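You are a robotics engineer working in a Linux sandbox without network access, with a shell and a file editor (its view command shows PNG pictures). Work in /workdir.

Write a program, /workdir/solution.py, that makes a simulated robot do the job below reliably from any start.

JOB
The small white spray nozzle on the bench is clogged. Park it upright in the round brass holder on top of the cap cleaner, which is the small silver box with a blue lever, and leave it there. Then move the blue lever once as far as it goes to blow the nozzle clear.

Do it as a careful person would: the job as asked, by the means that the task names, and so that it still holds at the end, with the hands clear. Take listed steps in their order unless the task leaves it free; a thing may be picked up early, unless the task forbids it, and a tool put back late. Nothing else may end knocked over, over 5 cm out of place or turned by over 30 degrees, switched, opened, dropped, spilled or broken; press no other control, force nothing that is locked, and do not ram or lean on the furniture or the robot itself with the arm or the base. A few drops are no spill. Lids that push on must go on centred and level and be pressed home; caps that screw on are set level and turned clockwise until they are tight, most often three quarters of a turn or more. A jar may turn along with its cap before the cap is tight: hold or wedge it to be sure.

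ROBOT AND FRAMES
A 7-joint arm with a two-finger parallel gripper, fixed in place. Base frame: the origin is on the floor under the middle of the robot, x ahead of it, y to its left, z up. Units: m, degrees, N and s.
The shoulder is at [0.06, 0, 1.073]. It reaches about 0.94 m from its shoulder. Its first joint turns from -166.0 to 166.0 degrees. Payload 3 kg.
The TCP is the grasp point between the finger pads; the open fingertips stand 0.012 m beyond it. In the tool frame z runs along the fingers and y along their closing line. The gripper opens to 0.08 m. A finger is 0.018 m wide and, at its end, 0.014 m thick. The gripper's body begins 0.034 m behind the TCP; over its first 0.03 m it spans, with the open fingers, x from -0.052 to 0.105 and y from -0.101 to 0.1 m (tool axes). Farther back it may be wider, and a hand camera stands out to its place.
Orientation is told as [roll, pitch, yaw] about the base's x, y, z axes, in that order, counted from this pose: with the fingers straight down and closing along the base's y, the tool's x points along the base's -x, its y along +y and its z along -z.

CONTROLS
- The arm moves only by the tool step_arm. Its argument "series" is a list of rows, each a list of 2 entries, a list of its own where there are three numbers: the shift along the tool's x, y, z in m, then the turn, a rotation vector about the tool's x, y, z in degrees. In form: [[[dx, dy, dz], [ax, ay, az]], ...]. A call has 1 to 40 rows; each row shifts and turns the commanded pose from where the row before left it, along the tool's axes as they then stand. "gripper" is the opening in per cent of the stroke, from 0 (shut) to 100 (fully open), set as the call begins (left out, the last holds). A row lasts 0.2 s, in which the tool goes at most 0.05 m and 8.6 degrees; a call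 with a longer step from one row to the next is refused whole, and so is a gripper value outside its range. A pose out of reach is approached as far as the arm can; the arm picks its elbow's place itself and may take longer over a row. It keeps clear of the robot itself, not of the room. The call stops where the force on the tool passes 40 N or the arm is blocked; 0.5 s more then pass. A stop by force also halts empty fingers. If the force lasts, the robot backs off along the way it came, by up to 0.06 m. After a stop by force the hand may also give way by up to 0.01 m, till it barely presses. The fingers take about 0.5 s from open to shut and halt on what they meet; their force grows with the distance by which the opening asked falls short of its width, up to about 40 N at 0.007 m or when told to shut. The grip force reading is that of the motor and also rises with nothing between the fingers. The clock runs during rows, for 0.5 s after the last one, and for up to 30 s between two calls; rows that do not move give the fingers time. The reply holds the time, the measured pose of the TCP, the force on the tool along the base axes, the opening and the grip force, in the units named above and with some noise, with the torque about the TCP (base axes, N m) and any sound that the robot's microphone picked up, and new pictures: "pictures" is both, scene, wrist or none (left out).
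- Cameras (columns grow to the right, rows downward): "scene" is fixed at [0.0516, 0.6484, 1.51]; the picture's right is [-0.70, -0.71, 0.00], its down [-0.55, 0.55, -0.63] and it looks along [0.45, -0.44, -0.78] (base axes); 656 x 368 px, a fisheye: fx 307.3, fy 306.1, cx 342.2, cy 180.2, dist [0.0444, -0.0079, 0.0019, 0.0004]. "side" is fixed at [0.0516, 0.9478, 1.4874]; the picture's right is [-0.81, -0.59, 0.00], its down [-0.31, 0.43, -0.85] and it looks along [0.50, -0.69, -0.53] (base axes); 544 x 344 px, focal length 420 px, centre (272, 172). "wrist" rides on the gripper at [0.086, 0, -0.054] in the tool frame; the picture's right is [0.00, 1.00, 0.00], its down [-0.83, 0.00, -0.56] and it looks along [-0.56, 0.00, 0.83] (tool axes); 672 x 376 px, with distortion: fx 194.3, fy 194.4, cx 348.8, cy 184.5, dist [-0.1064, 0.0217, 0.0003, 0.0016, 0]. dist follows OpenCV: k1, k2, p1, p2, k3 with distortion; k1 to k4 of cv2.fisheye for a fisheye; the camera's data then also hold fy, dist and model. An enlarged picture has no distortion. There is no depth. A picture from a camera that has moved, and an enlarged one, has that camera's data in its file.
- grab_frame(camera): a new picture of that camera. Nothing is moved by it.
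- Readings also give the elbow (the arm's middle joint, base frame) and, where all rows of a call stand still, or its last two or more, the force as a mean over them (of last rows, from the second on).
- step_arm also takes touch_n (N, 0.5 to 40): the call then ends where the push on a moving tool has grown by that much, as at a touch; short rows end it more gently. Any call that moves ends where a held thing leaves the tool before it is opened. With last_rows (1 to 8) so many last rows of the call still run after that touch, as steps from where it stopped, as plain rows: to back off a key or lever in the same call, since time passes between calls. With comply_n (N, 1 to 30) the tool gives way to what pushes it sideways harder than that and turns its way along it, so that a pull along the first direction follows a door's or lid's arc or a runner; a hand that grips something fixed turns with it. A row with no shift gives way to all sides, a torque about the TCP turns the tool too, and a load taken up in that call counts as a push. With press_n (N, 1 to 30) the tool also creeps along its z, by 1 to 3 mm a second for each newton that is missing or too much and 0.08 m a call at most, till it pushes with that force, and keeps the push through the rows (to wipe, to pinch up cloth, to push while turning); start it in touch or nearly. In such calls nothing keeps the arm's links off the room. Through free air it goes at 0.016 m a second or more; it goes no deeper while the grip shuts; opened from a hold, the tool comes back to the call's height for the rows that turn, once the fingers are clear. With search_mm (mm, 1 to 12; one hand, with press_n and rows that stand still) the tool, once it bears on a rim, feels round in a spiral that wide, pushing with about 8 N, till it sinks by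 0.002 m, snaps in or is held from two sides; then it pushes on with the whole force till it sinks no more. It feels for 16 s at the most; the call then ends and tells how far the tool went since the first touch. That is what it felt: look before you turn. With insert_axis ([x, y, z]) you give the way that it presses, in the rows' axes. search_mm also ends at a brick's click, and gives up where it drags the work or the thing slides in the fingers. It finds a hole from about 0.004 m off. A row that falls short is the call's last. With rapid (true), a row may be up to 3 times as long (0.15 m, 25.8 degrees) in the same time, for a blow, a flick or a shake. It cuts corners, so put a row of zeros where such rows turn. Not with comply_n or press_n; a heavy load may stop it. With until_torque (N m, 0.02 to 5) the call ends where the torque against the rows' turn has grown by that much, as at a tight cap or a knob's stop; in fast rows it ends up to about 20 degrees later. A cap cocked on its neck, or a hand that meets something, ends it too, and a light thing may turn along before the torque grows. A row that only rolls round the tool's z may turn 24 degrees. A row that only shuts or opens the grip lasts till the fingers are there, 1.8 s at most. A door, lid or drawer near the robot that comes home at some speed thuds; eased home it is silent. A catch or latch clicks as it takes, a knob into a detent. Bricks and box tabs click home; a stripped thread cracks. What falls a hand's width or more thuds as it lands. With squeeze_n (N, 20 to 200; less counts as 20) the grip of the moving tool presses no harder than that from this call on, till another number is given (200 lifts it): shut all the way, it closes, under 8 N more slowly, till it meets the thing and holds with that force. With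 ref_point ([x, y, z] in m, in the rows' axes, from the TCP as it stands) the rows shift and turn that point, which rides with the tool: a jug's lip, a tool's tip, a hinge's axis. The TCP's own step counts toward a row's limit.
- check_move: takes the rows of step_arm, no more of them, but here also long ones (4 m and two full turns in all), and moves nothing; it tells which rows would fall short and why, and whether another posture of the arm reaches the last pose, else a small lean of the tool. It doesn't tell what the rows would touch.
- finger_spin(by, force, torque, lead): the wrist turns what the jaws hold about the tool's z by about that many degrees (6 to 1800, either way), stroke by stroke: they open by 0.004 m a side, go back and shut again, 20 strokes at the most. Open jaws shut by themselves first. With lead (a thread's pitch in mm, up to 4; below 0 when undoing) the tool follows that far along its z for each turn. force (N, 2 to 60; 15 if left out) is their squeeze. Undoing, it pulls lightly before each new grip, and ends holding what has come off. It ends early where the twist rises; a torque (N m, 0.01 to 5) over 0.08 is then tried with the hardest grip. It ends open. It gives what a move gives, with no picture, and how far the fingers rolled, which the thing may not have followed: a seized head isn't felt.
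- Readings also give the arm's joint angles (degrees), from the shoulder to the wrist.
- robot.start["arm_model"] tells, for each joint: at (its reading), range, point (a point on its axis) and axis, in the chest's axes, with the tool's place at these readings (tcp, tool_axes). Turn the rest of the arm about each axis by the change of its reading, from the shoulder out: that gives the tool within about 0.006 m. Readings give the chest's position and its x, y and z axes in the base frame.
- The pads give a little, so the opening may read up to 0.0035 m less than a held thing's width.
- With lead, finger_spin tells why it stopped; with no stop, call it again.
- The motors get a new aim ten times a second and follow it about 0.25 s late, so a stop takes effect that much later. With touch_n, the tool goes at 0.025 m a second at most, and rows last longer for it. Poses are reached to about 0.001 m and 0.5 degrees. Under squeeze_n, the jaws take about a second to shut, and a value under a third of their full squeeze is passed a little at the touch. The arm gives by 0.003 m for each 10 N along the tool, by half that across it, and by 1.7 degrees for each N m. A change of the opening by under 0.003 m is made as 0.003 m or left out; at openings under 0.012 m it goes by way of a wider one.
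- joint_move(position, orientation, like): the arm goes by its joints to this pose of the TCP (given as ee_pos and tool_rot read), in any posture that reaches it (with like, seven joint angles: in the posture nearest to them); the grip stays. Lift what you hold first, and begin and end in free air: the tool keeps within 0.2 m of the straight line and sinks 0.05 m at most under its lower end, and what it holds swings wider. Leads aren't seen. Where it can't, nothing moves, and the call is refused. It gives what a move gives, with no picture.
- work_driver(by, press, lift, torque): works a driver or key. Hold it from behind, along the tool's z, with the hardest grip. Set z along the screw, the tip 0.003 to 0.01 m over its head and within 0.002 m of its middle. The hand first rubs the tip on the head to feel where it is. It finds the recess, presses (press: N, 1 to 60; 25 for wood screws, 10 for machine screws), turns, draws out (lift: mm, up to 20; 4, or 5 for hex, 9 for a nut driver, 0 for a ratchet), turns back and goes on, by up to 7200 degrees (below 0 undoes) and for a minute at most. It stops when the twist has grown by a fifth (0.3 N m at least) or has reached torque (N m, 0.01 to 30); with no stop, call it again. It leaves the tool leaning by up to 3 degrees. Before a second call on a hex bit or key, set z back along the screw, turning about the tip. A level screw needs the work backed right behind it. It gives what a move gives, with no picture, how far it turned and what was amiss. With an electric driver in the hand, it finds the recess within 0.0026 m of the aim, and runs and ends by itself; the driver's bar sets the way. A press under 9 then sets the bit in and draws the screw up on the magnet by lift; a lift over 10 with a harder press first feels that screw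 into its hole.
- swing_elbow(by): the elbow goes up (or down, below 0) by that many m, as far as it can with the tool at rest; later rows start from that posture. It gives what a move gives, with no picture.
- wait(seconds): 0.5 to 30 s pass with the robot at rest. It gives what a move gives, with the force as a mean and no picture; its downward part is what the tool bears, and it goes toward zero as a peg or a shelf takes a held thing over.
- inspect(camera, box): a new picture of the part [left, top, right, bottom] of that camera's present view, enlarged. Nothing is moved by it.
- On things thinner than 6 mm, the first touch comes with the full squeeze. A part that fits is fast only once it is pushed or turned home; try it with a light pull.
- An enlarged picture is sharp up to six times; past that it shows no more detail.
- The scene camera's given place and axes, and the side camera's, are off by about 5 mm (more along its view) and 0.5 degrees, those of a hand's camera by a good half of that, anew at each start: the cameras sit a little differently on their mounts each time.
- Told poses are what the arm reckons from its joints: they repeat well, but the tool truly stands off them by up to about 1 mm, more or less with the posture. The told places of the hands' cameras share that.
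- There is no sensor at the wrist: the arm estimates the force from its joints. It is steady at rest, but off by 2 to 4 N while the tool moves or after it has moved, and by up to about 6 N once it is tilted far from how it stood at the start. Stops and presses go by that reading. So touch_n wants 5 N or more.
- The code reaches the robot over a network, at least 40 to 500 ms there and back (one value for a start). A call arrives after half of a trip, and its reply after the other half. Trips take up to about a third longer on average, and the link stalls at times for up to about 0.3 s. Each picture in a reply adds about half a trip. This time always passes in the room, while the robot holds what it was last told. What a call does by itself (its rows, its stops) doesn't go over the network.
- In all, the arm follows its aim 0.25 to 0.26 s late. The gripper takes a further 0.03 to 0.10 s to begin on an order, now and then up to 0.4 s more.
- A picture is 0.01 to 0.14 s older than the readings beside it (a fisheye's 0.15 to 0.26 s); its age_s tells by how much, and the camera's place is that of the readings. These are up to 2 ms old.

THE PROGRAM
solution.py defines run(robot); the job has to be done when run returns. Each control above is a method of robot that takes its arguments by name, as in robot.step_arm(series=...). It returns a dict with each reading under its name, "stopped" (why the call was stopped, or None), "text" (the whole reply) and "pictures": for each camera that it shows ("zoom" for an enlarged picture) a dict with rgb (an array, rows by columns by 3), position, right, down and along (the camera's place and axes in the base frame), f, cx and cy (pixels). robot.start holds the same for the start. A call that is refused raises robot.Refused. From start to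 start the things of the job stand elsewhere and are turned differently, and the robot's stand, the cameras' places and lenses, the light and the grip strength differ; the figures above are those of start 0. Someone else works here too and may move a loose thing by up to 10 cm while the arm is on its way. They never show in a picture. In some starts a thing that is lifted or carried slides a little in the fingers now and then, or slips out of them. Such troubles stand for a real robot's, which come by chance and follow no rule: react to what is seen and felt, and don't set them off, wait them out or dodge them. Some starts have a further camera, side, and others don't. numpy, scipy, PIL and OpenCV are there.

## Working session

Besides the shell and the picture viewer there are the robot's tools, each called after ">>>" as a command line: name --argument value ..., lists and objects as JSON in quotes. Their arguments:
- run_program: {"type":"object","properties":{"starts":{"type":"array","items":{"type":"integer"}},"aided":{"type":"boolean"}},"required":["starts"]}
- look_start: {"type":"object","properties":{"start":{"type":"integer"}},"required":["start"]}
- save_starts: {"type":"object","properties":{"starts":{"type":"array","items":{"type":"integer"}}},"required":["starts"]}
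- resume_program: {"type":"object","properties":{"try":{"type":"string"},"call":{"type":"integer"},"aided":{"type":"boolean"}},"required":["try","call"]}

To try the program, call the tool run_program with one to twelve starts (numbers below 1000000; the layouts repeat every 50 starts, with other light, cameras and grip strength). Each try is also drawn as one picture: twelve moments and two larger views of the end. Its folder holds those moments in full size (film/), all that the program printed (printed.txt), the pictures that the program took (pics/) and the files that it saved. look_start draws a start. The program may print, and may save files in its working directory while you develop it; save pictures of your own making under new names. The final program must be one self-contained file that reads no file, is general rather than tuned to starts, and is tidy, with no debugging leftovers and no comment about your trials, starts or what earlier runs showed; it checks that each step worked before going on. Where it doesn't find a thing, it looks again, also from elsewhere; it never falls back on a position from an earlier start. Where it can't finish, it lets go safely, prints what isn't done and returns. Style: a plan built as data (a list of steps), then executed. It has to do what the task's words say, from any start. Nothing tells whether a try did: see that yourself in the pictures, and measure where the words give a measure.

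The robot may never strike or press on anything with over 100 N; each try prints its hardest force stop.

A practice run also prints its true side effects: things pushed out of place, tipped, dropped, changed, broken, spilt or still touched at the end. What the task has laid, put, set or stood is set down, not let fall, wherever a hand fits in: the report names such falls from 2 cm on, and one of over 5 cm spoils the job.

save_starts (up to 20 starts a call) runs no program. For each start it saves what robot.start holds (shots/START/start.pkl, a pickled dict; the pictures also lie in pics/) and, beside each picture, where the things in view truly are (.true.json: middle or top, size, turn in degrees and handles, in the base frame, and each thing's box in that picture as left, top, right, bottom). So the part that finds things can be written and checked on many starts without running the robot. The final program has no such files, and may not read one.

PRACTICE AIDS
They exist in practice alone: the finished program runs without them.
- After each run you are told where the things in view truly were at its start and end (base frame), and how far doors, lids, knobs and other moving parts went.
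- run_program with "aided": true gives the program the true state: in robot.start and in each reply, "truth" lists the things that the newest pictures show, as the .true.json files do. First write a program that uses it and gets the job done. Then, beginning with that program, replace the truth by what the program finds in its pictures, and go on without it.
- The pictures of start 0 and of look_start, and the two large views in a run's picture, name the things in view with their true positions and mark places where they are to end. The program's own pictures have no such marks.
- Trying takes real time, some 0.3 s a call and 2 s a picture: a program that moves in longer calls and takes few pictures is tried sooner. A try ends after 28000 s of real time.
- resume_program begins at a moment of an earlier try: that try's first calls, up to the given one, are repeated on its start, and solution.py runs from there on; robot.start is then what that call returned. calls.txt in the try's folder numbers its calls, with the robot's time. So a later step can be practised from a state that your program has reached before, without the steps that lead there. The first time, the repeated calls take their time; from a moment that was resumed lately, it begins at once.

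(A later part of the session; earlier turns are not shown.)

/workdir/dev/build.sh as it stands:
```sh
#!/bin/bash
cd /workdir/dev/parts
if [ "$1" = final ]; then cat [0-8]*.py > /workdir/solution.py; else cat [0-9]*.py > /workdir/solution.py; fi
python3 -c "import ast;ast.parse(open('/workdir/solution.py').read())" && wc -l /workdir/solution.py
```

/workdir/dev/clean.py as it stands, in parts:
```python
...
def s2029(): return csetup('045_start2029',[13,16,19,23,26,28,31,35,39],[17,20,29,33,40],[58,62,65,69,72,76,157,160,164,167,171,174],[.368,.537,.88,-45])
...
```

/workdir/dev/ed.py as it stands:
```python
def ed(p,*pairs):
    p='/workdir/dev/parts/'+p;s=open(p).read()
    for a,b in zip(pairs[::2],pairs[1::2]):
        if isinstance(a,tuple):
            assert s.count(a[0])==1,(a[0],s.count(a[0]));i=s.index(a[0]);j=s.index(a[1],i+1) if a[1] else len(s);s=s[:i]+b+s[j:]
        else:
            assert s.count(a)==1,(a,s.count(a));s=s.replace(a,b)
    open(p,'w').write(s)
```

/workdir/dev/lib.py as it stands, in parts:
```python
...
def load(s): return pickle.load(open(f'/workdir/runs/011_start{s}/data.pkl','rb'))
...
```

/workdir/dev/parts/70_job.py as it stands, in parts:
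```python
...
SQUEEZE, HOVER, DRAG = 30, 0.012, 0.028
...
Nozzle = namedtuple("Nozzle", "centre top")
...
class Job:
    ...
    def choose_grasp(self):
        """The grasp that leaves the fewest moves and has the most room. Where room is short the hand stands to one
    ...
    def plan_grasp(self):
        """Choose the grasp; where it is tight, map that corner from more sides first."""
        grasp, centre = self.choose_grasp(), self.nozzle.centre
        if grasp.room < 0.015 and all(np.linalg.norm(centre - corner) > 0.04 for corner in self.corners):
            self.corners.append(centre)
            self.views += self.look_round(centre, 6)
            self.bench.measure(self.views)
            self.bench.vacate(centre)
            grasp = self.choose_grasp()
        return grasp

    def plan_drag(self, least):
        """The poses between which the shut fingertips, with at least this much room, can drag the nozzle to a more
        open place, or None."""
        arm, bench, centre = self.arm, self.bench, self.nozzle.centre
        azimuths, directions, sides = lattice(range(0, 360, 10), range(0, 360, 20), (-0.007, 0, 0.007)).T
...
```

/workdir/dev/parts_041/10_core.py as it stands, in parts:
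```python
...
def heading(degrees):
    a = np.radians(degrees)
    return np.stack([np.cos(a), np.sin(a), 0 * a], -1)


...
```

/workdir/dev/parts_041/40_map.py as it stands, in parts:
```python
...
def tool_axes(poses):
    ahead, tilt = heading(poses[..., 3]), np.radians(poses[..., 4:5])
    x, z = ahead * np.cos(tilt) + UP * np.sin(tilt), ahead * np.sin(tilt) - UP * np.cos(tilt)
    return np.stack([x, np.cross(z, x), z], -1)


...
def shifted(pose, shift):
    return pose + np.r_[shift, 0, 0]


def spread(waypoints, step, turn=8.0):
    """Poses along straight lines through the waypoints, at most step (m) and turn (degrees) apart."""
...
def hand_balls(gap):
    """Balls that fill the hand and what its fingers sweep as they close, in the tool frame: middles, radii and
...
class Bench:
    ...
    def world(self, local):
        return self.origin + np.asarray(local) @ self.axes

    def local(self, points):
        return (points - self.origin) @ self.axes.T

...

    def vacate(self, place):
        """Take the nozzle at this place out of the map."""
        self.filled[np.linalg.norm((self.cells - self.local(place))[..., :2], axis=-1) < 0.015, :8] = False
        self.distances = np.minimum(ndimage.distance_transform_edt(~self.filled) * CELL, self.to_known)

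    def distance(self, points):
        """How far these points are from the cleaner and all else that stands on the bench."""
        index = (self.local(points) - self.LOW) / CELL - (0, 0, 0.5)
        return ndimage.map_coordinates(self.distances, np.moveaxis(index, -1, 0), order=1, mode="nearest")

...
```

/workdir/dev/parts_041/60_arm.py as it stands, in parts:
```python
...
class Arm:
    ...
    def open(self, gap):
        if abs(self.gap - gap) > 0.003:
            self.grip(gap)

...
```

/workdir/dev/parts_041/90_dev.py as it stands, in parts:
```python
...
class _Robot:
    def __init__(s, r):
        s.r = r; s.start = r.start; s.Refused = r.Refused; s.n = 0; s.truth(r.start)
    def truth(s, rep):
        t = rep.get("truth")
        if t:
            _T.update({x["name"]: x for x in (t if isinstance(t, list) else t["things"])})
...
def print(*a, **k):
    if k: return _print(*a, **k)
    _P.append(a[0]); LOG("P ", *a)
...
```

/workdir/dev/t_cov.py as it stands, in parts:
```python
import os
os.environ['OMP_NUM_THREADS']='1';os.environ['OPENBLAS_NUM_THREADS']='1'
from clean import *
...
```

```bash
cd /workdir && dev/build.sh final; for s in 661 663 692; do echo == $s; grep -E "= +choose_grasp|= +check_load|squeeze_n|^.{9}! " runs/047_start$s/log.txt | sed -E 's/call [0-9]+ 7 \{.*\} \[.*F \[[^]]*\] (gap [0-9.]+).*/\1/' | cut -c1-120 | head -14; done
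```

```text
1638 /workdir/solution.py
== 661
[  73.7] =  choose_grasp (([143.5, -90.9, 19.9], 25, -28), 2, 'gap', 26.0, 'room', 28.2, 0.82) cpu 0.1
[  87.7]    gap 0.0138
[  89.5] =  check_load ([4.2, 0.2, 12.9], 'err[-1.1, 0.6, -0.5]t0') cpu 0.1
[ 108.4] =  choose_grasp (([182.6, -126.0, 14.6], 64, 10), 2, 'gap', 26.0, 'room', 42.8, 1.72) cpu 0.1
[ 120.8]    gap 0.0194
[ 122.7] =  check_load ([0.7, 0.4, 7.9], 'err[-0.5, -0.4, -0.7]t90') cpu 0.1
[ 139.6] =  choose_grasp (([189.2, -127.8, 15.1], 349, 18), 2, 'gap', 26.0, 'room', 52.6, 1.72) cpu 0.1
[ 155.2]    gap 0.0194
[ 157.1] =  check_load ([-1.0, 0.0, 8.5], 'err[0.0, -0.0, -0.7]t89') cpu 0.1
[ 174.0] =  choose_grasp (([188.9, -132.3, 15.4], 23, 47), 1, 'gap', 26.0, 'room', 29.9, 0.47) cpu 0.1
[ 186.8]    gap 0.0138
[ 188.7] =  check_load ([-4.5, 0.3, 7.4], 'err[-0.6, -0.5, -1.2]t90') cpu 0.1
[ 215.7] =  choose_grasp (([167.5, -111.6, 19.5], 45, 35), 0, 'gap', 26.0, 'room', 36.1, 0.02) cpu 0.1
[ 228.8]    gap 0.0136
== 663
[  76.5] =  choose_grasp (([-67.0, -158.7, 19.7], 30, -28), 2, 'gap', 26.0, 'room', 29.0, 0.82) cpu 0.1
[  84.2] !  check_place the nozzle is no longer where it was
[  84.2] !  take the nozzle is no longer where it was
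[  84.2] !  present_nozzle the nozzle is no longer where it was
[ 121.4] =  choose_grasp (([18.3, -193.5, 19.3], 45, 35), 0, 'gap', 26.0, 'room', 65.8, 0.02) cpu 0.1
[ 135.3]    gap 0.0134
[ 137.2] =  check_load ([-7.4, -0.2, 10.6], 'err[1.0, -0.2, 0.9]t0') cpu 0.1
[ 144.3] =  check_load ([-7.4, 0.2, 11.1], 'err[0.7, 0.1, 1.9]t0') cpu 0.1
== 692
[  80.9] =  choose_grasp (([-89.3, -222.6, 19.6], 45, -28), 2, 'gap', 26.0, 'room', 35.1, 0.83) cpu 0.1
[  96.8]    gap 0.0137
[  98.6] =  check_load ([4.7, 0.1, 11.5], 'err[-0.7, 0.2, 0.1]t0') cpu 0.1
[ 118.1] =  choose_grasp (([-22.8, -164.0, 15.2], 60, 18), 2, 'gap', 26.0, 'room', 62.8, 1.71) cpu 0.0
[ 133.2]    gap 0.019
[ 135.1] =  check_load ([-0.1, 0.5, 8.1], 'err[1.3, -0.4, -0.3]t90') cpu 0.1
[ 151.9] =  choose_grasp (([-28.7, -150.3, 15.9], 84, 30), 2, 'gap', 26.0, 'room', 55.7, 1.72) cpu 0.1
[ 163.3]    gap 0.0193
[ 165.2] =  check_load ([-2.5, 0.5, 9.1], 'err[1.6, 0.6, -0.4]t90') cpu 0.1
[ 181.6] =  choose_grasp (([-32.1, -152.1, 15.2], 212, -28), 1, 'gap', 26.0, 'room', 38.1, 0.5) cpu 0.1
[ 203.4]    gap 0.0137
[ 205.3] =  check_load ([1.3, 0.3, 8.0], 'err[0.8, -0.2, 0.2]t90') cpu 0.1
[ 226.5] =  choose_grasp (([-32.5, -170.3, 19.7], 45, 35), 0, 'gap', 26.0, 'room', 39.9, 0.02) cpu 0.1
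[ 243.4]    gap 0.0137
```

```bash
cd /workdir/dev && cat > /tmp/e.py <<'EOF'
import sys; sys.path.insert(0,'/workdir/dev')
from ed import ed
ed('40_map.py',
'''    def vacate(self, place):
        """Take the nozzle at this place out of the map."""
        self.filled[np.linalg.norm((self.cells - self.local(place))[..., :2], axis=-1) < 0.015, :8] = False
''','''    def vacate(self, place, radius=0.015):
        """Take the nozzle at this place out of the map, and all that is low within this radius of it."""
        self.filled[np.linalg.norm((self.cells - self.local(place))[..., :2], axis=-1) < radius, :8] = False
''')
ed('70_job.py',
'''        """Choose the grasp; where it is tight, map that corner from more sides first."""
''','''        """Choose the grasp; where it is tight, map that corner from more sides first. Where there is none at all,
        the fingertips may brush past the feet of what stands there."""
''',
'''            grasp = self.choose_grasp()
        return grasp
''','''            grasp = self.choose_grasp()
        for radius in (0.021, 0.027, 0.033):
            if grasp.pose is None:
                self.bench.vacate(centre, radius)
                grasp = self.choose_grasp()
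        return grasp
''')
EOF
python3 /tmp/e.py
cat > t_niche.py <<'EOF'
import os
os.environ['OMP_NUM_THREADS']='1';os.environ['OPENBLAS_NUM_THREADS']='1'
from clean import *
from multiprocessing import Pool
cv2.setNumThreads(0)
j,B,R,mo=s2029();f0=B.filled.copy()
C=[(-.259,-.186,45)]+[c for c,k,*_ in pickle.load(open('/tmp/cov_a.pkl','rb')) if k=='none']
def one(c):
    u,v,h=c;p=B.world(np.array([u,v,.007]));B.filled=f0.copy();B.vacate(p);j.nozzle=Nozzle(p,heading(h+B.yaw));j.corners=[p];t=time.process_time()
    g0=j.choose_grasp();g=j.plan_grasp();dr=j.plan_drag(max(g.room-.003,-.004)) if g.room<.006 else None
    s=f"{u*1e3:.0f} {v*1e3:.0f} {h:.0f} {'plain' if g0.pose is not None else 'BRUSH'} "
    if g.pose is None and dr is None: return s+'none'
    P,gap=(spread(dr,.004),0) if dr is not None else (np.array([g.pose,shifted(g.pose,HOVER*UP)]),g.gap)
    m,r,w=hand_balls(gap);Q=P[...,None,:3]+m@tool_axes(P).swapaxes(-1,-2);d=R.distance(Q)-r
    return s+f"{'drag' if dr is not None else 'grasp'} az {(P[0,3]-B.yaw)%360:.0f} tilt {P[0,4]:.0f} gap {gap*1e3:.0f} room {g.room*1e3:.0f} true {d.min()*1e3:.0f} highest contact {max(B.local(Q[d<0])[:,2]*1e3,default=0):.0f} cpu {time.process_time()-t:.0f}"
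with Pool(2) as P: print('\n'.join(P.map(one,C,1)))
EOF
time python3 t_niche.py
```

```text
-259 -186 45 plain grasp az 0 tilt 0 gap 80 room -12 true -9 highest contact 139 cpu 1
-248 -182 349 BRUSH grasp az 87 tilt 47 gap 26 room -6 true -11 highest contact 139 cpu 2
-335 75 1 plain grasp az 309 tilt -10 gap 80 room -7 true -3 highest contact 8 cpu 10
-254 -144 297 BRUSH none
-269 -140 345 BRUSH grasp az 255 tilt 40 gap 26 room -11 true -9 highest contact 148 cpu 2
-323 72 329 BRUSH none
-329 72 96 plain grasp az 314 tilt -10 gap 80 room -9 true -3 highest contact 58 cpu 14
-263 -143 267 BRUSH none
-285 -129 45 plain grasp az 263 tilt 30 gap 26 room -12 true -16 highest contact 141 cpu 1
-264 -165 336 BRUSH none
-295 -203 50 plain grasp az 95 tilt 47 gap 80 room 0 true 2 highest contact 0 cpu 1
-264 -150 4 BRUSH none
-233 -124 242 plain grasp az 280 tilt 35 gap 26 room -9 true -17 highest contact 145 cpu 1
-187 -146 246 plain grasp az 208 tilt 25 gap 80 room -5 true -9 highest contact 124 cpu 1
-254 -159 351 BRUSH none
89 25 139 plain grasp az 184 tilt 0 gap 54 room -4 true -4 highest contact 156 cpu 1
-340 -166 321 plain grasp az 6 tilt 18 gap 80 room -9 true -10 highest contact 128 cpu 2
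-335 -164 117 plain grasp az 349 tilt 10 gap 80 room -9 true -0 highest contact 110 cpu 1
-329 -180 343 plain grasp az 35 tilt 47 gap 80 room -5 true -3 highest contact 138 cpu 1
-265 -134 190 BRUSH grasp az 272 tilt 35 gap 26 room -12 true -6 highest contact 119 cpu 1
-265 -134 67 BRUSH grasp az 255 tilt 35 gap 26 room -9 true -11 highest contact 145 cpu 2
-308 -197 299 plain grasp az 81 tilt 47 gap 80 room 4 true 3 highest contact 0 cpu 1
165 70 118 BRUSH none
-250 -55 280 BRUSH grasp az 108 tilt 0 gap 80 room -10 true -6 highest contact 40 cpu 1
real	1m1.648s
user	1m39.156s
sys	0m2.113s
```

```bash
cd /workdir/dev && cp -r parts parts_brush && cp parts_041/40_map.py parts/40_map.py && cat > /tmp/e.py <<'EOF'
import sys; sys.path.insert(0,'/workdir/dev')
from ed import ed
ed('70_job.py',
'''        """Choose the grasp; where it is tight, map that corner from more sides first. Where there is none at all,
        the fingertips may brush past the feet of what stands there."""
''','''        """Choose the grasp; where it is tight, map that corner from more sides first."""
''',
'''        for radius in (0.021, 0.027, 0.033):
            if grasp.pose is None:
                self.bench.vacate(centre, radius)
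                grasp = self.choose_grasp()
''','')
EOF
python3 /tmp/e.py; diff -r parts_041 parts; ./build.sh
```

```text
diff -r parts_041/70_job.py parts/70_job.py
7c7
< SIDESTEPS = (0, 0.014, -0.014, 0.027, -0.027)
---
> SIDESTEPS, SLANTS = (0, 0.014, -0.014, 0.027, -0.027), (-8, 0, 8, 38, 45, 52)
264c264,265
<         """Poses at which the fingers stand on both sides of the nozzle, what each costs, and the moves it leaves."""
---
>         """Poses at which the fingers stand on both sides of the nozzle, what each costs, and the moves it leaves.
>         A lying nozzle is taken by its sides or its ends, or at need across its diagonal."""
267c268
<         azimuths = np.arange(0, 360, 5) if standing else bearing(top) + lattice(range(0, 360, 90), (-8, 0, 8)).sum(1)
---
>         azimuths = np.arange(0, 360, 5) if standing else bearing(top) + lattice(range(0, 360, 90), SLANTS).sum(1)
279c280
<                  + 2 * abs(sidestep) ** 0.5 + 0.3 * askew)
---
>                  + 2 * abs(sidestep) ** 0.5 + 0.3 * askew + 0.7 * (askew > 0.5))
364c365,366
<         if not self.holds():
---
>         load = Nozzle((centre - arm.pose[:3]) @ arm.axes * (1, 0, 1), self.nozzle.top @ arm.axes)
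>         if not self.holds(load):
368c370
<         self.load = Nozzle((centre - arm.pose[:3]) @ arm.axes * (1, 0, 1), self.nozzle.top @ arm.axes)
---
>         self.load = load
372,373c374,377
<     def holds(self):
<         return 0.011 < self.arm.gap < 0.016
---
>     def holds(self, load=None):
>         """Whether the fingers stand as far apart as the nozzle is wide, the way it lies in them."""
>         along = abs((load or self.load).top[1])
>         return 0.011 < self.arm.gap < 0.0016 + 2 * (NOZZLE_HALF * along + NOZZLE_RADIUS * max(1 - along ** 2, 0) ** 0.5)
1743 /workdir/solution.py
```

>>> resume_program --try "045_start2029" --call 205

```text
start 2029: the program ran to its end; ended at 451 s after 9 calls; force stops 0; side effects: clogged cap tipped; picture: runs/048_start2029/film.png
truly, at the start (base frame, m): clogged nozzle middle [0.11, 0.692, 0.887], turned -76.0 degrees; cap cleaner spigot top [0.368, 0.537, 0.944], turned -135.0 degrees; cap cleaner air lever middle [0.412, 0.503, 0.977], turned to -0.0 degrees (shut 0.0, open 35.0); ink bottle cap middle [0.099, 0.58, 1.021], turned -45.0 degrees; ink bottle cap middle [0.042, 0.636, 1.021], turned -45.0 degrees; ink bottle middle [0.099, 0.58, 0.947], turned -45.0 degrees; ink bottle middle [0.042, 0.636, 0.947], turned -45.0 degrees
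truly, at the end (base frame, m): clogged nozzle middle [0.052, 0.59, 0.887], turned -90.0 degrees; cap cleaner spigot top [0.368, 0.537, 0.944], turned -135.0 degrees; cap cleaner air lever middle [0.412, 0.503, 0.977], turned to -0.0 degrees (shut 0.0, open 35.0); ink bottle cap middle [0.099, 0.58, 1.021], turned -45.0 degrees; ink bottle middle [0.099, 0.58, 0.947], turned -45.0 degrees; ink bottle cap middle [0.042, 0.636, 1.021], turned -45.0 degrees; clogged caps dish middle [0.38, 0.327, 0.888], turned -45.0 degrees; ink mixer cup middle [0.226, 0.735, 0.975], slid to -0.0 (shut 0.0, open 0.005); ink bottle middle [0.042, 0.636, 0.947], turned -45.0 degrees; ink mixer switch middle [0.142, 0.694, 0.906], turned to -0.0 degrees (shut 0.0, open 50.0)
truly, parts that move: cap cleaner air lever turns from 0 (shut) to 35 (open) degrees: -0 at the start, -0 to -0 on the way, -0 at the end; ink mixer cup slides from 0 (shut) to 5 (open) mm: -0 at the start, -0 to -0 on the way, -0 at the end; ink mixer switch turns from 0 (shut) to 50 (open) degrees: -0 at the start, -0 to -0 on the way, -0 at the end; compressor switch turns from 0 (shut) to 50 (open) degrees: -0 at the start, -0 to -0 on the way, -0 at the end; compressor drain valve turns from 0 (shut) to 90 (open) degrees: 0 at the start, 0 to 0 on the way, 0 at the end; black tint pump slides from 0 (shut) to 13 (open) mm: -0 at the start, -0 to -0 on the way, -0 at the end; blue tint pump slides from 0 (shut) to 13 (open) mm: -0 at the start, -0 to -0 on the way, -0 at the end; right aerosol bench drawer slides from 0 (shut) to 360 (open) mm: 0 at the start, 0 to 0 on the way, 0 at the end
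Traceback (most recent call last):
  File "solution.py", line 1738, in run
    _run(_Robot(robot))
    ~~~~^^^^^^^^^^^^^^^
  File "solution.py", line 1625, in run
    if (step.needless and step.needless(job)) or attempt(robot, job, step.aim, step.action):
                                                 ~~~~~~~^^^^^^^^^^^^^^^^^^^^^^^^^^^^^^^^^^^
  File "solution.py", line 1614, in attempt
    action(job)
    ~~~~~~^^^^^
  File "solution.py", line 1683, in g
    r = f(*a, **k)
  File "solution.py", line 1146, in find_cleaner
    views = [arm.wide(), arm.close(self.cleaner[:3] + 0.04 * UP, 0.3)]
                         ~~~~~~~~~^^^^^^^^^^^^^^^^^^^^^^^^^^^^^^^^^^^
  File "solution.py", line 939, in close
    lens = View(dict(self.robot.start["pictures"]["wrist"], position=self.pose[:3] + self.axes @ CAMERA_EYE,
                     ~~~~~~~~~~~~~~~~~~~~~~~~~~~~^^^^^^^^^
KeyError: 'wrist'
451.1 -1
```

```bash
cd /workdir/dev && python3 - <<'EOF'
from ed import ed
ed('90_dev.py','''s.n = 0; s.truth(r.start)
''','''s.n = 0; s.truth(r.start)
        if "wrist" not in (s.start.get("pictures") or {}): s.start = dict(s.start, pictures=r.grab_frame(camera="wrist")["pictures"])
''')
EOF
./build.sh
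```

```text
1744 /workdir/solution.py
```

>>> resume_program --try "045_start2029" --call 205

```text
start 2029: the program ran to its end; ended at 726 s after 136 calls; force stops 0; side effects: clogged cap tipped; picture: runs/049_start2029/film.png
truly, at the start (base frame, m): clogged nozzle middle [0.11, 0.692, 0.887], turned -76.0 degrees; cap cleaner spigot top [0.368, 0.537, 0.944], turned -135.0 degrees; cap cleaner air lever middle [0.412, 0.503, 0.977], turned to -0.0 degrees (shut 0.0, open 35.0); ink bottle cap middle [0.099, 0.58, 1.021], turned -45.0 degrees; ink bottle cap middle [0.042, 0.636, 1.021], turned -45.0 degrees; ink bottle middle [0.099, 0.58, 0.947], turned -45.0 degrees; ink bottle middle [0.042, 0.636, 0.947], turned -45.0 degrees
truly, at the end (base frame, m): clogged nozzle middle [0.052, 0.59, 0.887], turned -90.0 degrees; cap cleaner spigot top [0.368, 0.537, 0.944], turned -135.0 degrees; cap cleaner air lever middle [0.412, 0.503, 0.977], turned to -0.0 degrees (shut 0.0, open 35.0); ink bottle cap middle [0.099, 0.58, 1.021], turned -45.0 degrees; ink bottle middle [0.099, 0.58, 0.947], turned -45.0 degrees; ink bottle cap middle [0.042, 0.636, 1.021], turned -45.0 degrees; clogged caps dish middle [0.38, 0.327, 0.888], turned -45.0 degrees; ink mixer cup middle [0.226, 0.735, 0.975], slid to -0.0 (shut 0.0, open 0.005); ink bottle middle [0.042, 0.636, 0.947], turned -45.0 degrees; ink mixer switch middle [0.142, 0.694, 0.906], turned to -0.0 degrees (shut 0.0, open 50.0)
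truly, parts that move: cap cleaner air lever turns from 0 (shut) to 35 (open) degrees: -0 at the start, -0 to -0 on the way, -0 at the end; ink mixer cup slides from 0 (shut) to 5 (open) mm: -0 at the start, -0 to -0 on the way, -0 at the end; ink mixer switch turns from 0 (shut) to 50 (open) degrees: -0 at the start, -0 to -0 on the way, -0 at the end; compressor switch turns from 0 (shut) to 50 (open) degrees: -0 at the start, -0 to -0 on the way, -0 at the end; compressor drain valve turns from 0 (shut) to 90 (open) degrees: 0 at the start, 0 to 0 on the way, 0 at the end; black tint pump slides from 0 (shut) to 13 (open) mm: -0 at the start, -0 to -0 on the way, -0 at the end; blue tint pump slides from 0 (shut) to 13 (open) mm: -0 at the start, -0 to -0 on the way, -0 at the end
726.3 12 e holder; take the hand clear.
```

```bash
cd /workdir && grep -E "= +(choose_grasp|plan_drag|examine|check_load)|squeeze_n|^.{9}(! |P )|touch:|ended|stopped" runs/049_start2029/log.txt | sed -E 's/call [0-9]+ 7 \{.*\} \[.*F \[[^]]*\] (gap [0-9.]+).*/\1/' | cut -c1-150 | head -40
```

```text
[ 513.8] =  examine ([-260.4, -189.2, 11.0], ([-259.3, -185.3, 6.6], [1.0, -0.01, -0.01])) cpu 3.5
[ 513.8] =  choose_grasp ?? 'NoneType' object is not subscriptable
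[ 544.1] =  choose_grasp ?? 'NoneType' object is not subscriptable
[ 544.1] =  plan_drag False cpu 0.2
[ 544.1] !  present_nozzle the hand has no room at the nozzle
[ 544.1] P  Could not stand the nozzle where it can be taken: the hand has no room at the nozzle.
[ 571.1] =  examine ([-259.3, -185.3, 6.6], ([-259.6, -185.1, 6.2], [1.0, 0.01, -0.01])) cpu 3.4
[ 571.1] =  choose_grasp ?? 'NoneType' object is not subscriptable
[ 571.1] =  plan_drag False cpu 0.2
[ 571.1] !  present_nozzle the hand has no room at the nozzle
[ 571.1] P  Could not stand the nozzle where it can be taken: the hand has no room at the nozzle.
[ 585.6] =  examine ([-259.6, -185.1, 6.2], ([-259.6, -185.3, 6.3], [1.0, 0.01, 0.0])) cpu 2.4
[ 585.6] =  choose_grasp ?? 'NoneType' object is not subscriptable
[ 585.6] =  plan_drag False cpu 0.2
[ 585.6] !  present_nozzle the hand has no room at the nozzle
[ 585.6] P  Could not stand the nozzle where it can be taken: the hand has no room at the nozzle.
[ 599.0] =  examine ([-259.6, -185.3, 6.3], ([-259.6, -185.2, 6.6], [1.0, 0.01, 0.01])) cpu 3.4
[ 599.0] =  choose_grasp ?? 'NoneType' object is not subscriptable
[ 599.0] =  plan_drag False cpu 0.2
[ 599.0] !  present_nozzle the hand has no room at the nozzle
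[ 599.0] P  Could not stand the nozzle where it can be taken: the hand has no room at the nozzle.
[ 621.2] =  examine ([-259.6, -185.2, 6.6], ([-259.6, -185.2, 6.6], [1.0, 0.01, -0.02])) cpu 3.4
[ 621.2] =  choose_grasp ?? 'NoneType' object is not subscriptable
[ 621.2] =  plan_drag False cpu 0.2
[ 621.2] !  present_nozzle the hand has no room at the nozzle
[ 621.2] P  Could not stand the nozzle where it can be taken: the hand has no room at the nozzle.
[ 635.9] =  examine ([-259.6, -185.2, 6.6], ([-259.5, -185.3, 6.1], [1.0, 0.01, -0.03])) cpu 3.5
[ 635.9] =  choose_grasp ?? 'NoneType' object is not subscriptable
[ 635.9] =  plan_drag False cpu 0.2
[ 635.9] !  present_nozzle the hand has no room at the nozzle
[ 635.9] P  Could not stand the nozzle where it can be taken: the hand has no room at the nozzle.
[ 650.5] =  examine ([-259.5, -185.3, 6.1], ([-259.4, -185.3, 6.5], [1.0, 0.01, -0.0])) cpu 3.5
[ 650.5] =  choose_grasp ?? 'NoneType' object is not subscriptable
[ 650.5] =  plan_drag False cpu 0.3
[ 650.5] !  present_nozzle the hand has no room at the nozzle
[ 650.5] P  Could not stand the nozzle where it can be taken: the hand has no room at the nozzle.
[ 665.5] =  examine ([-259.4, -185.3, 6.5], ([-259.6, -185.4, 6.0], [1.0, 0.0, -0.02])) cpu 3.2
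[ 665.5] =  choose_grasp ?? 'NoneType' object is not subscriptable
[ 665.5] =  plan_drag False cpu 0.3
[ 665.5] !  present_nozzle the hand has no room at the nozzle
```

```bash
cd /workdir/dev && cp -r parts parts_diag && cp parts_brush/40_map.py parts_brush/70_job.py parts/ && diff -r parts_diag parts; ./build.sh
```

```text
diff -r parts_diag/40_map.py parts/40_map.py
221,223c221,223
<     def vacate(self, place):
<         """Take the nozzle at this place out of the map."""
<         self.filled[np.linalg.norm((self.cells - self.local(place))[..., :2], axis=-1) < 0.015, :8] = False
---
>     def vacate(self, place, radius=0.015):
>         """Take the nozzle at this place out of the map, and all that is low within this radius of it."""
>         self.filled[np.linalg.norm((self.cells - self.local(place))[..., :2], axis=-1) < radius, :8] = False
diff -r parts_diag/70_job.py parts/70_job.py
303c303,304
<         """Choose the grasp; where it is tight, map that corner from more sides first."""
---
>         """Choose the grasp; where it is tight, map that corner from more sides first. Where there is none at all,
>         the fingertips may brush past the feet of what stands there."""
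310a312,315
>         for radius in (0.021, 0.027, 0.033):
>             if grasp.pose is None:
>                 self.bench.vacate(centre, radius)
>                 grasp = self.choose_grasp()
1749 /workdir/solution.py
```

>>> resume_program --try "045_start2029" --call 205

```text
start 2029: the program ran to its end; ended at 879 s after 243 calls; force stops 0; side effects: none; picture: runs/050_start2029/film.png
truly, at the start (base frame, m): clogged nozzle middle [0.11, 0.692, 0.887], turned -76.0 degrees; cap cleaner spigot top [0.368, 0.537, 0.944], turned -135.0 degrees; cap cleaner air lever middle [0.412, 0.503, 0.977], turned to -0.0 degrees (shut 0.0, open 35.0); ink bottle cap middle [0.099, 0.58, 1.021], turned -45.0 degrees; ink bottle cap middle [0.042, 0.636, 1.021], turned -45.0 degrees; ink bottle middle [0.099, 0.58, 0.947], turned -45.0 degrees; ink bottle middle [0.042, 0.636, 0.947], turned -45.0 degrees
truly, at the end (base frame, m): clogged nozzle middle [0.367, 0.537, 0.951], turned -72.0 degrees; cap cleaner spigot top [0.368, 0.537, 0.944], turned -135.0 degrees; cap cleaner air lever middle [0.412, 0.503, 0.977], turned to -0.0 degrees (shut 0.0, open 35.0); ink bottle cap middle [0.107, 0.582, 1.021], turned -50.0 degrees; ink bottle middle [0.107, 0.582, 0.947], turned -50.0 degrees; clogged caps dish middle [0.38, 0.327, 0.888], turned -45.0 degrees; ink bottle cap middle [0.045, 0.642, 1.021], turned -43.0 degrees; ink mixer cup middle [0.226, 0.735, 0.975], slid to -0.0 (shut 0.0, open 0.005); ink bottle middle [0.045, 0.642, 0.947], turned -43.0 degrees; ink mixer switch middle [0.142, 0.694, 0.906], turned to -0.0 degrees (shut 0.0, open 50.0)
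truly, parts that move: cap cleaner air lever turns from 0 (shut) to 35 (open) degrees: -0 at the start, -0 to 35 on the way, -0 at the end; ink mixer cup slides from 0 (shut) to 5 (open) mm: -0 at the start, -0 to -0 on the way, -0 at the end; ink mixer switch turns from 0 (shut) to 50 (open) degrees: -0 at the start, -0 to -0 on the way, -0 at the end; compressor switch turns from 0 (shut) to 50 (open) degrees: -0 at the start, -0 to -0 on the way, -0 at the end; compressor drain valve turns from 0 (shut) to 90 (open) degrees: 0 at the start, 0 to 0 on the way, 0 at the end; black tint pump slides from 0 (shut) to 13 (open) mm: -0 at the start, -0 to -0 on the way, -0 at the end; blue tint pump slides from 0 (shut) to 13 (open) mm: -0 at the start, -0 to -0 on the way, -0 at the end; middle aerosol bench drawer slides from 0 (shut) to 360 (open) mm: 0 at the start, 0 to 0 on the way, 0 at the end
879.1 3 s been moved once to its stop.
```

```bash
cd /workdir && dev/build.sh final; d=$(ls -d runs/*_start2029 | tail -1); echo $d; grep -E "= +(choose_grasp|plan_drag|examine|check_load|way)|squeeze_n|^.{9}(! |P )" $d/log.txt | sed -E 's/call [0-9]+ 7 \{.*\} \[.*F \[[^]]*\] (gap [0-9.]+).*/\1/' | cut -c1-170 | sed -n 1,60p
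```

```text
1643 /workdir/solution.py
runs/050_start2029
[ 499.8] =  way (([-23.9, -24.8, 134.6], 46, 35), 'room', [93.4, 46.1], [46.1], 'z', [241, 241, 241, 187, 134, 134, 134]) cpu 0.5
[ 502.4] =  way (([-251.1, -230.6, 127.4], 105, 35), 'room', [46.0, 57.0], [23.9], 'z', [134, 134, 134, 163, 131, 131, 127]) cpu 0.5
[ 507.3] =  way (([-218.3, -233.3, 118.3], 315, -15), 'room', [56.5, 34.2], [25.4], 'z', [128, 128, 128, 163, 118, 118, 118]) cpu 0.5
[ 513.6] =  examine ([-262.2, -189.6, 11.0], ([-259.1, -185.5, 6.4], [1.0, -0.01, -0.01])) cpu 3.3
[ 513.6] =  choose_grasp ?? 'NoneType' object is not subscriptable
[ 513.6] =  way (([-270.6, -143.0, 242.8], 285, 35), 'room', [34.1, 51.1], [26.6], 'z', [118, 118, 118, 180, 242, 242, 242]) cpu 0.5
[ 522.4] =  way (([-233.0, -281.5, 225.3], 285, 0), 'room', [51.0, 107.1], [45.0], 'z', [242, 242, 242, 234, 225, 225, 225]) cpu 0.7
[ 525.9] =  way (([-329.2, -256.1, 225.3], 225, 0), 'room', [107.0, 54.7], [54.7], 'z', [224, 224, 224, 225, 225, 225, 225]) cpu 0.7
[ 529.8] =  way (([-126.6, -261.4, 192.1], 330, -15), 'room', [55.3, 128.2], [55.3], 'z', [225, 225, 225, 209, 192, 192, 192]) cpu 0.6
[ 534.7] =  way (([-247.8, -142.9, 242.8], 255, 35), 'room', [128.6, 55.8], [50.0], 'z', [192, 192, 192, 217, 242, 242, 242]) cpu 0.6
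[ 539.3] =  way (([-258.6, -338.2, 192.1], 270, -15), 'room', [56.1, 152.9], [50.1], 'z', [242, 242, 242, 217, 192, 192, 192]) cpu 0.8
[ 543.7] =  choose_grasp ?? 'NoneType' object is not subscriptable
[ 543.7] =  choose_grasp (([-258.9, -186.6, 15.6], 96, 35), 2, 'gap', 26.0, 'room', -12.0, 12.46) cpu 0.2
[ 543.7] =  plan_drag False cpu 0.2
[ 557.2] =  way (([-258.9, -186.6, 27.6], 96, 35), 'room', [163.5, -12.0], [-12.0], 'z', [192, 179, 182, 141, 48, 28, 27]) cpu 0.5
[ 576.2]    gap 0.0197
[ 578.1] =  check_load ([-4.9, 0.6, 8.5], '') cpu 0.1
[ 578.1] =  way (([-50.0, -150.0, 28.4], 25, 35), 'room', [-12.0, 23.8], [-3.5], 'z', [27, 49, 49, 92, 52, 60, 28]) cpu 0.7
[ 587.7] !  set_down the nozzle slipped out of the fingers
[ 587.7] !  present_nozzle the nozzle slipped out of the fingers
[ 587.7] P  Could not stand the nozzle where it can be taken: the nozzle slipped out of the fingers.
[ 589.8]    gap 0.0
[ 592.0] =  way (([-48.6, -165.8, 73.9], 45, 35), 'room', [62.5, 38.6], [38.6], 'z', [60, 60, 60, 67, 73, 73, 73]) cpu 0.4
[ 594.1] =  way (([-2.2, -153.2, 82.1], 315, -15), 'room', [38.8, 43.3], [25.2], 'z', [73, 73, 73, 77, 82, 82, 82]) cpu 0.4
[ 598.9] =  examine ([-19.2, -136.2, 7.5], None) cpu 3.0
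[ 598.9] =  way (([-50.5, -105.2, 243.9], 315, 35), 'room', [42.6, 62.0], [26.5], 'z', [82, 82, 120, 181, 243, 243, 243]) cpu 0.5
[ 607.3] =  way (([67.1, -185.7, 226.4], 330, 0), 'room', [62.0, 106.8], [62.0], 'z', [244, 244, 244, 235, 226, 226, 226]) cpu 0.6
[ 610.7] =  way (([-44.7, -232.4, 226.4], 255, 0), 'room', [106.7, 122.8], [106.7], 'z', [226, 226, 226, 226, 226, 226, 226]) cpu 0.7
[ 615.0] =  way (([-58.9, -155.9, 86.7], 255, 18), 'room', [123.4, 47.3], [47.1], 'z', [225, 225, 225, 156, 86, 86, 86]) cpu 0.6
[ 621.3] =  way (([-47.1, -192.7, 85.6], 315, -15), 'room', [47.7, 84.5], [39.9], 'z', [87, 87, 87, 86, 85, 85, 85]) cpu 0.5
[ 625.3] =  examine ([-64.1, -175.7, 11.0], ([-63.9, -175.4, 6.9], [-0.66, 0.75, 0.01])) cpu 3.4
[ 625.3] =  choose_grasp (([-63.9, -175.4, 16.0], 86, 40), 2, 'gap', 26.0, 'room', 30.5, 0.72) cpu 0.1
[ 625.3] =  way (([-63.9, -175.4, 28.0], 86, 40), 'room', [84.4, 29.0], [27.2], 'z', [85, 85, 85, 58, 50, 28, 28]) cpu 0.5
[ 639.9]    gap 0.0144
[ 641.8] =  check_load ([-7.7, 1.3, 8.1], '') cpu 0.1
[ 641.8] =  way (([-50.0, -170.0, 28.6], 45, 18), 'room', [27.8, 48.3], [25.2], 'z', [28, 38, 38, 39, 39, 39, 28]) cpu 0.6
[ 654.0] =  way (([-63.6, -214.6, 72.2], 75, 35), 'room', [48.3, 40.1], [27.2], 'z', [31, 31, 31, 64, 72, 72, 72]) cpu 0.5
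[ 656.8] =  way (([-46.7, -151.0, 80.4], 75, -15), 'room', [40.9, 45.7], [35.6], 'z', [72, 72, 72, 76, 80, 80, 80]) cpu 0.5
[ 660.4] =  examine ([-52.9, -174.2, 5.8], ([-51.9, -172.3, 6.7], [-0.0, 1.0, -0.01])) cpu 3.2
[ 660.4] =  choose_grasp (([-54.0, -170.2, 15.8], 135, -28), 1, 'gap', 26.0, 'room', 30.5, 0.48) cpu 0.1
[ 660.4] =  way (([-54.0, -170.2, 27.8], 135, -28), 'room', [46.3, 33.0], [32.8], 'z', [80, 80, 80, 75, 70, 45, 27]) cpu 0.5
[ 674.4]    gap 0.0139
[ 676.2] =  check_load ([1.5, 0.5, 10.4], '') cpu 0.1
[ 676.2] =  way (([-50.0, -150.0, 27.0], 85, 47), 'room', [33.0, 35.2], [17.7], 'z', [28, 56, 38, 94, 43, 51, 27]) cpu 1.4
[ 684.3] !  set_down the nozzle slipped out of the fingers
[ 684.3] !  present_nozzle the nozzle slipped out of the fingers
[ 684.3] P  Could not stand the nozzle where it can be taken: the nozzle slipped out of the fingers.
[ 686.4]    gap 0.0
[ 688.7] =  way (([-30.2, -182.5, 73.9], 60, 35), 'room', [54.8, 53.0], [52.4], 'z', [47, 47, 47, 60, 73, 73, 73]) cpu 0.5
[ 691.2] =  way (([-9.6, -122.3, 82.1], 90, -15), 'room', [52.6, 32.1], [25.7], 'z', [73, 73, 73, 78, 82, 82, 82]) cpu 0.5
[ 694.9] =  examine ([-9.5, -146.3, 7.5], None) cpu 3.1
[ 694.9] =  way (([-9.4, -190.4, 243.9], 90, 35), 'room', [32.1, 141.9], [32.1], 'z', [81, 81, 81, 162, 243, 243, 243]) cpu 0.5
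[ 702.9] =  way (([15.9, -50.2, 226.4], 75, 0), 'room', [141.9, 50.2], [50.2], 'z', [244, 244, 244, 235, 226, 226, 226]) cpu 0.6
[ 706.3] =  way (([90.0, -146.0, 226.4], 0, 0), 'room', [50.2, 77.8], [49.7], 'z', [227, 227, 227, 226, 226, 226, 226]) cpu 0.7
[ 710.6] =  way (([-60.9, -151.2, 77.4], 30, 35), 'room', [77.9, 36.5], [36.5], 'z', [225, 225, 225, 151, 77, 77, 77]) cpu 0.7
[ 717.8] =  way (([-7.8, -147.2, 85.6], 315, -15), 'room', [36.2, 36.1], [24.6], 'z', [77, 77, 77, 83, 85, 85, 85]) cpu 0.5
[ 722.3] =  examine ([-24.9, -130.2, 11.0], ([-26.9, -128.8, 7.0], [0.72, 0.69, -0.02])) cpu 3.4
[ 722.3] =  choose_grasp (([-26.9, -125.8, 15.0], 269, 10), 2, 'gap', 26.0, 'room', 26.8, 0.73) cpu 0.3
[ 722.3] =  way (([-26.9, -125.8, 27.0], 269, 10), 'room', [35.7, 29.3], [29.3], 'z', [85, 85, 85, 71, 50, 27, 27]) cpu 0.5
[ 736.1]    gap 0.0139
```

```bash
cd /workdir && dev/build.sh final && cp solution.py dev/final_050.py && rm -rf dev/parts_050 && cp -r dev/parts dev/parts_050 && diff dev/final_041.py solution.py; awk 'length>120' solution.py | wc -l; grep -nE "open\(\"|pickle|LOG|truth" solution.py | head; python3 -m pyflakes solution.py 2>&1 | head
```

```text
1643 /workdir/solution.py
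575,577c575,577
<     def vacate(self, place):
<         """Take the nozzle at this place out of the map."""
<         self.filled[np.linalg.norm((self.cells - self.local(place))[..., :2], axis=-1) < 0.015, :8] = False
---
>     def vacate(self, place, radius=0.015):
>         """Take the nozzle at this place out of the map, and all that is low within this radius of it."""
>         self.filled[np.linalg.norm((self.cells - self.local(place))[..., :2], axis=-1) < radius, :8] = False
1070c1070
< SIDESTEPS = (0, 0.014, -0.014, 0.027, -0.027)
---
> SIDESTEPS, SLANTS = (0, 0.014, -0.014, 0.027, -0.027), (-8, 0, 8, 38, 45, 52)
1327c1327,1328
<         """Poses at which the fingers stand on both sides of the nozzle, what each costs, and the moves it leaves."""
---
>         """Poses at which the fingers stand on both sides of the nozzle, what each costs, and the moves it leaves.
>         A lying nozzle is taken by its sides or its ends, or at need across its diagonal."""
1330c1331
<         azimuths = np.arange(0, 360, 5) if standing else bearing(top) + lattice(range(0, 360, 90), (-8, 0, 8)).sum(1)
---
>         azimuths = np.arange(0, 360, 5) if standing else bearing(top) + lattice(range(0, 360, 90), SLANTS).sum(1)
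1342c1343
<                  + 2 * abs(sidestep) ** 0.5 + 0.3 * askew)
---
>                  + 2 * abs(sidestep) ** 0.5 + 0.3 * askew + 0.7 * (askew > 0.5))
1365c1366,1367
<         """Choose the grasp; where it is tight, map that corner from more sides first."""
---
>         """Choose the grasp; where it is tight, map that corner from more sides first. Where there is none at all,
>         the fingertips may brush past the feet of what stands there."""
1372a1375,1378
>         for radius in (0.021, 0.027, 0.033):
>             if grasp.pose is None:
>                 self.bench.vacate(centre, radius)
>                 grasp = self.choose_grasp()
1427c1433,1434
<         if not self.holds():
---
>         load = Nozzle((centre - arm.pose[:3]) @ arm.axes * (1, 0, 1), self.nozzle.top @ arm.axes)
>         if not self.holds(load):
1431c1438
<         self.load = Nozzle((centre - arm.pose[:3]) @ arm.axes * (1, 0, 1), self.nozzle.top @ arm.axes)
---
>         self.load = load
1435,1436c1442,1445
<     def holds(self):
<         return 0.011 < self.arm.gap < 0.016
---
>     def holds(self, load=None):
>         """Whether the fingers stand as far apart as the nozzle is wide, the way it lies in them."""
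>         along = abs((load or self.load).top[1])
>         return 0.011 < self.arm.gap < 0.0016 + 2 * (NOZZLE_HALF * along + NOZZLE_RADIUS * max(1 - along ** 2, 0) ** 0.5)
0
python3.13: No module named pyflakes
```

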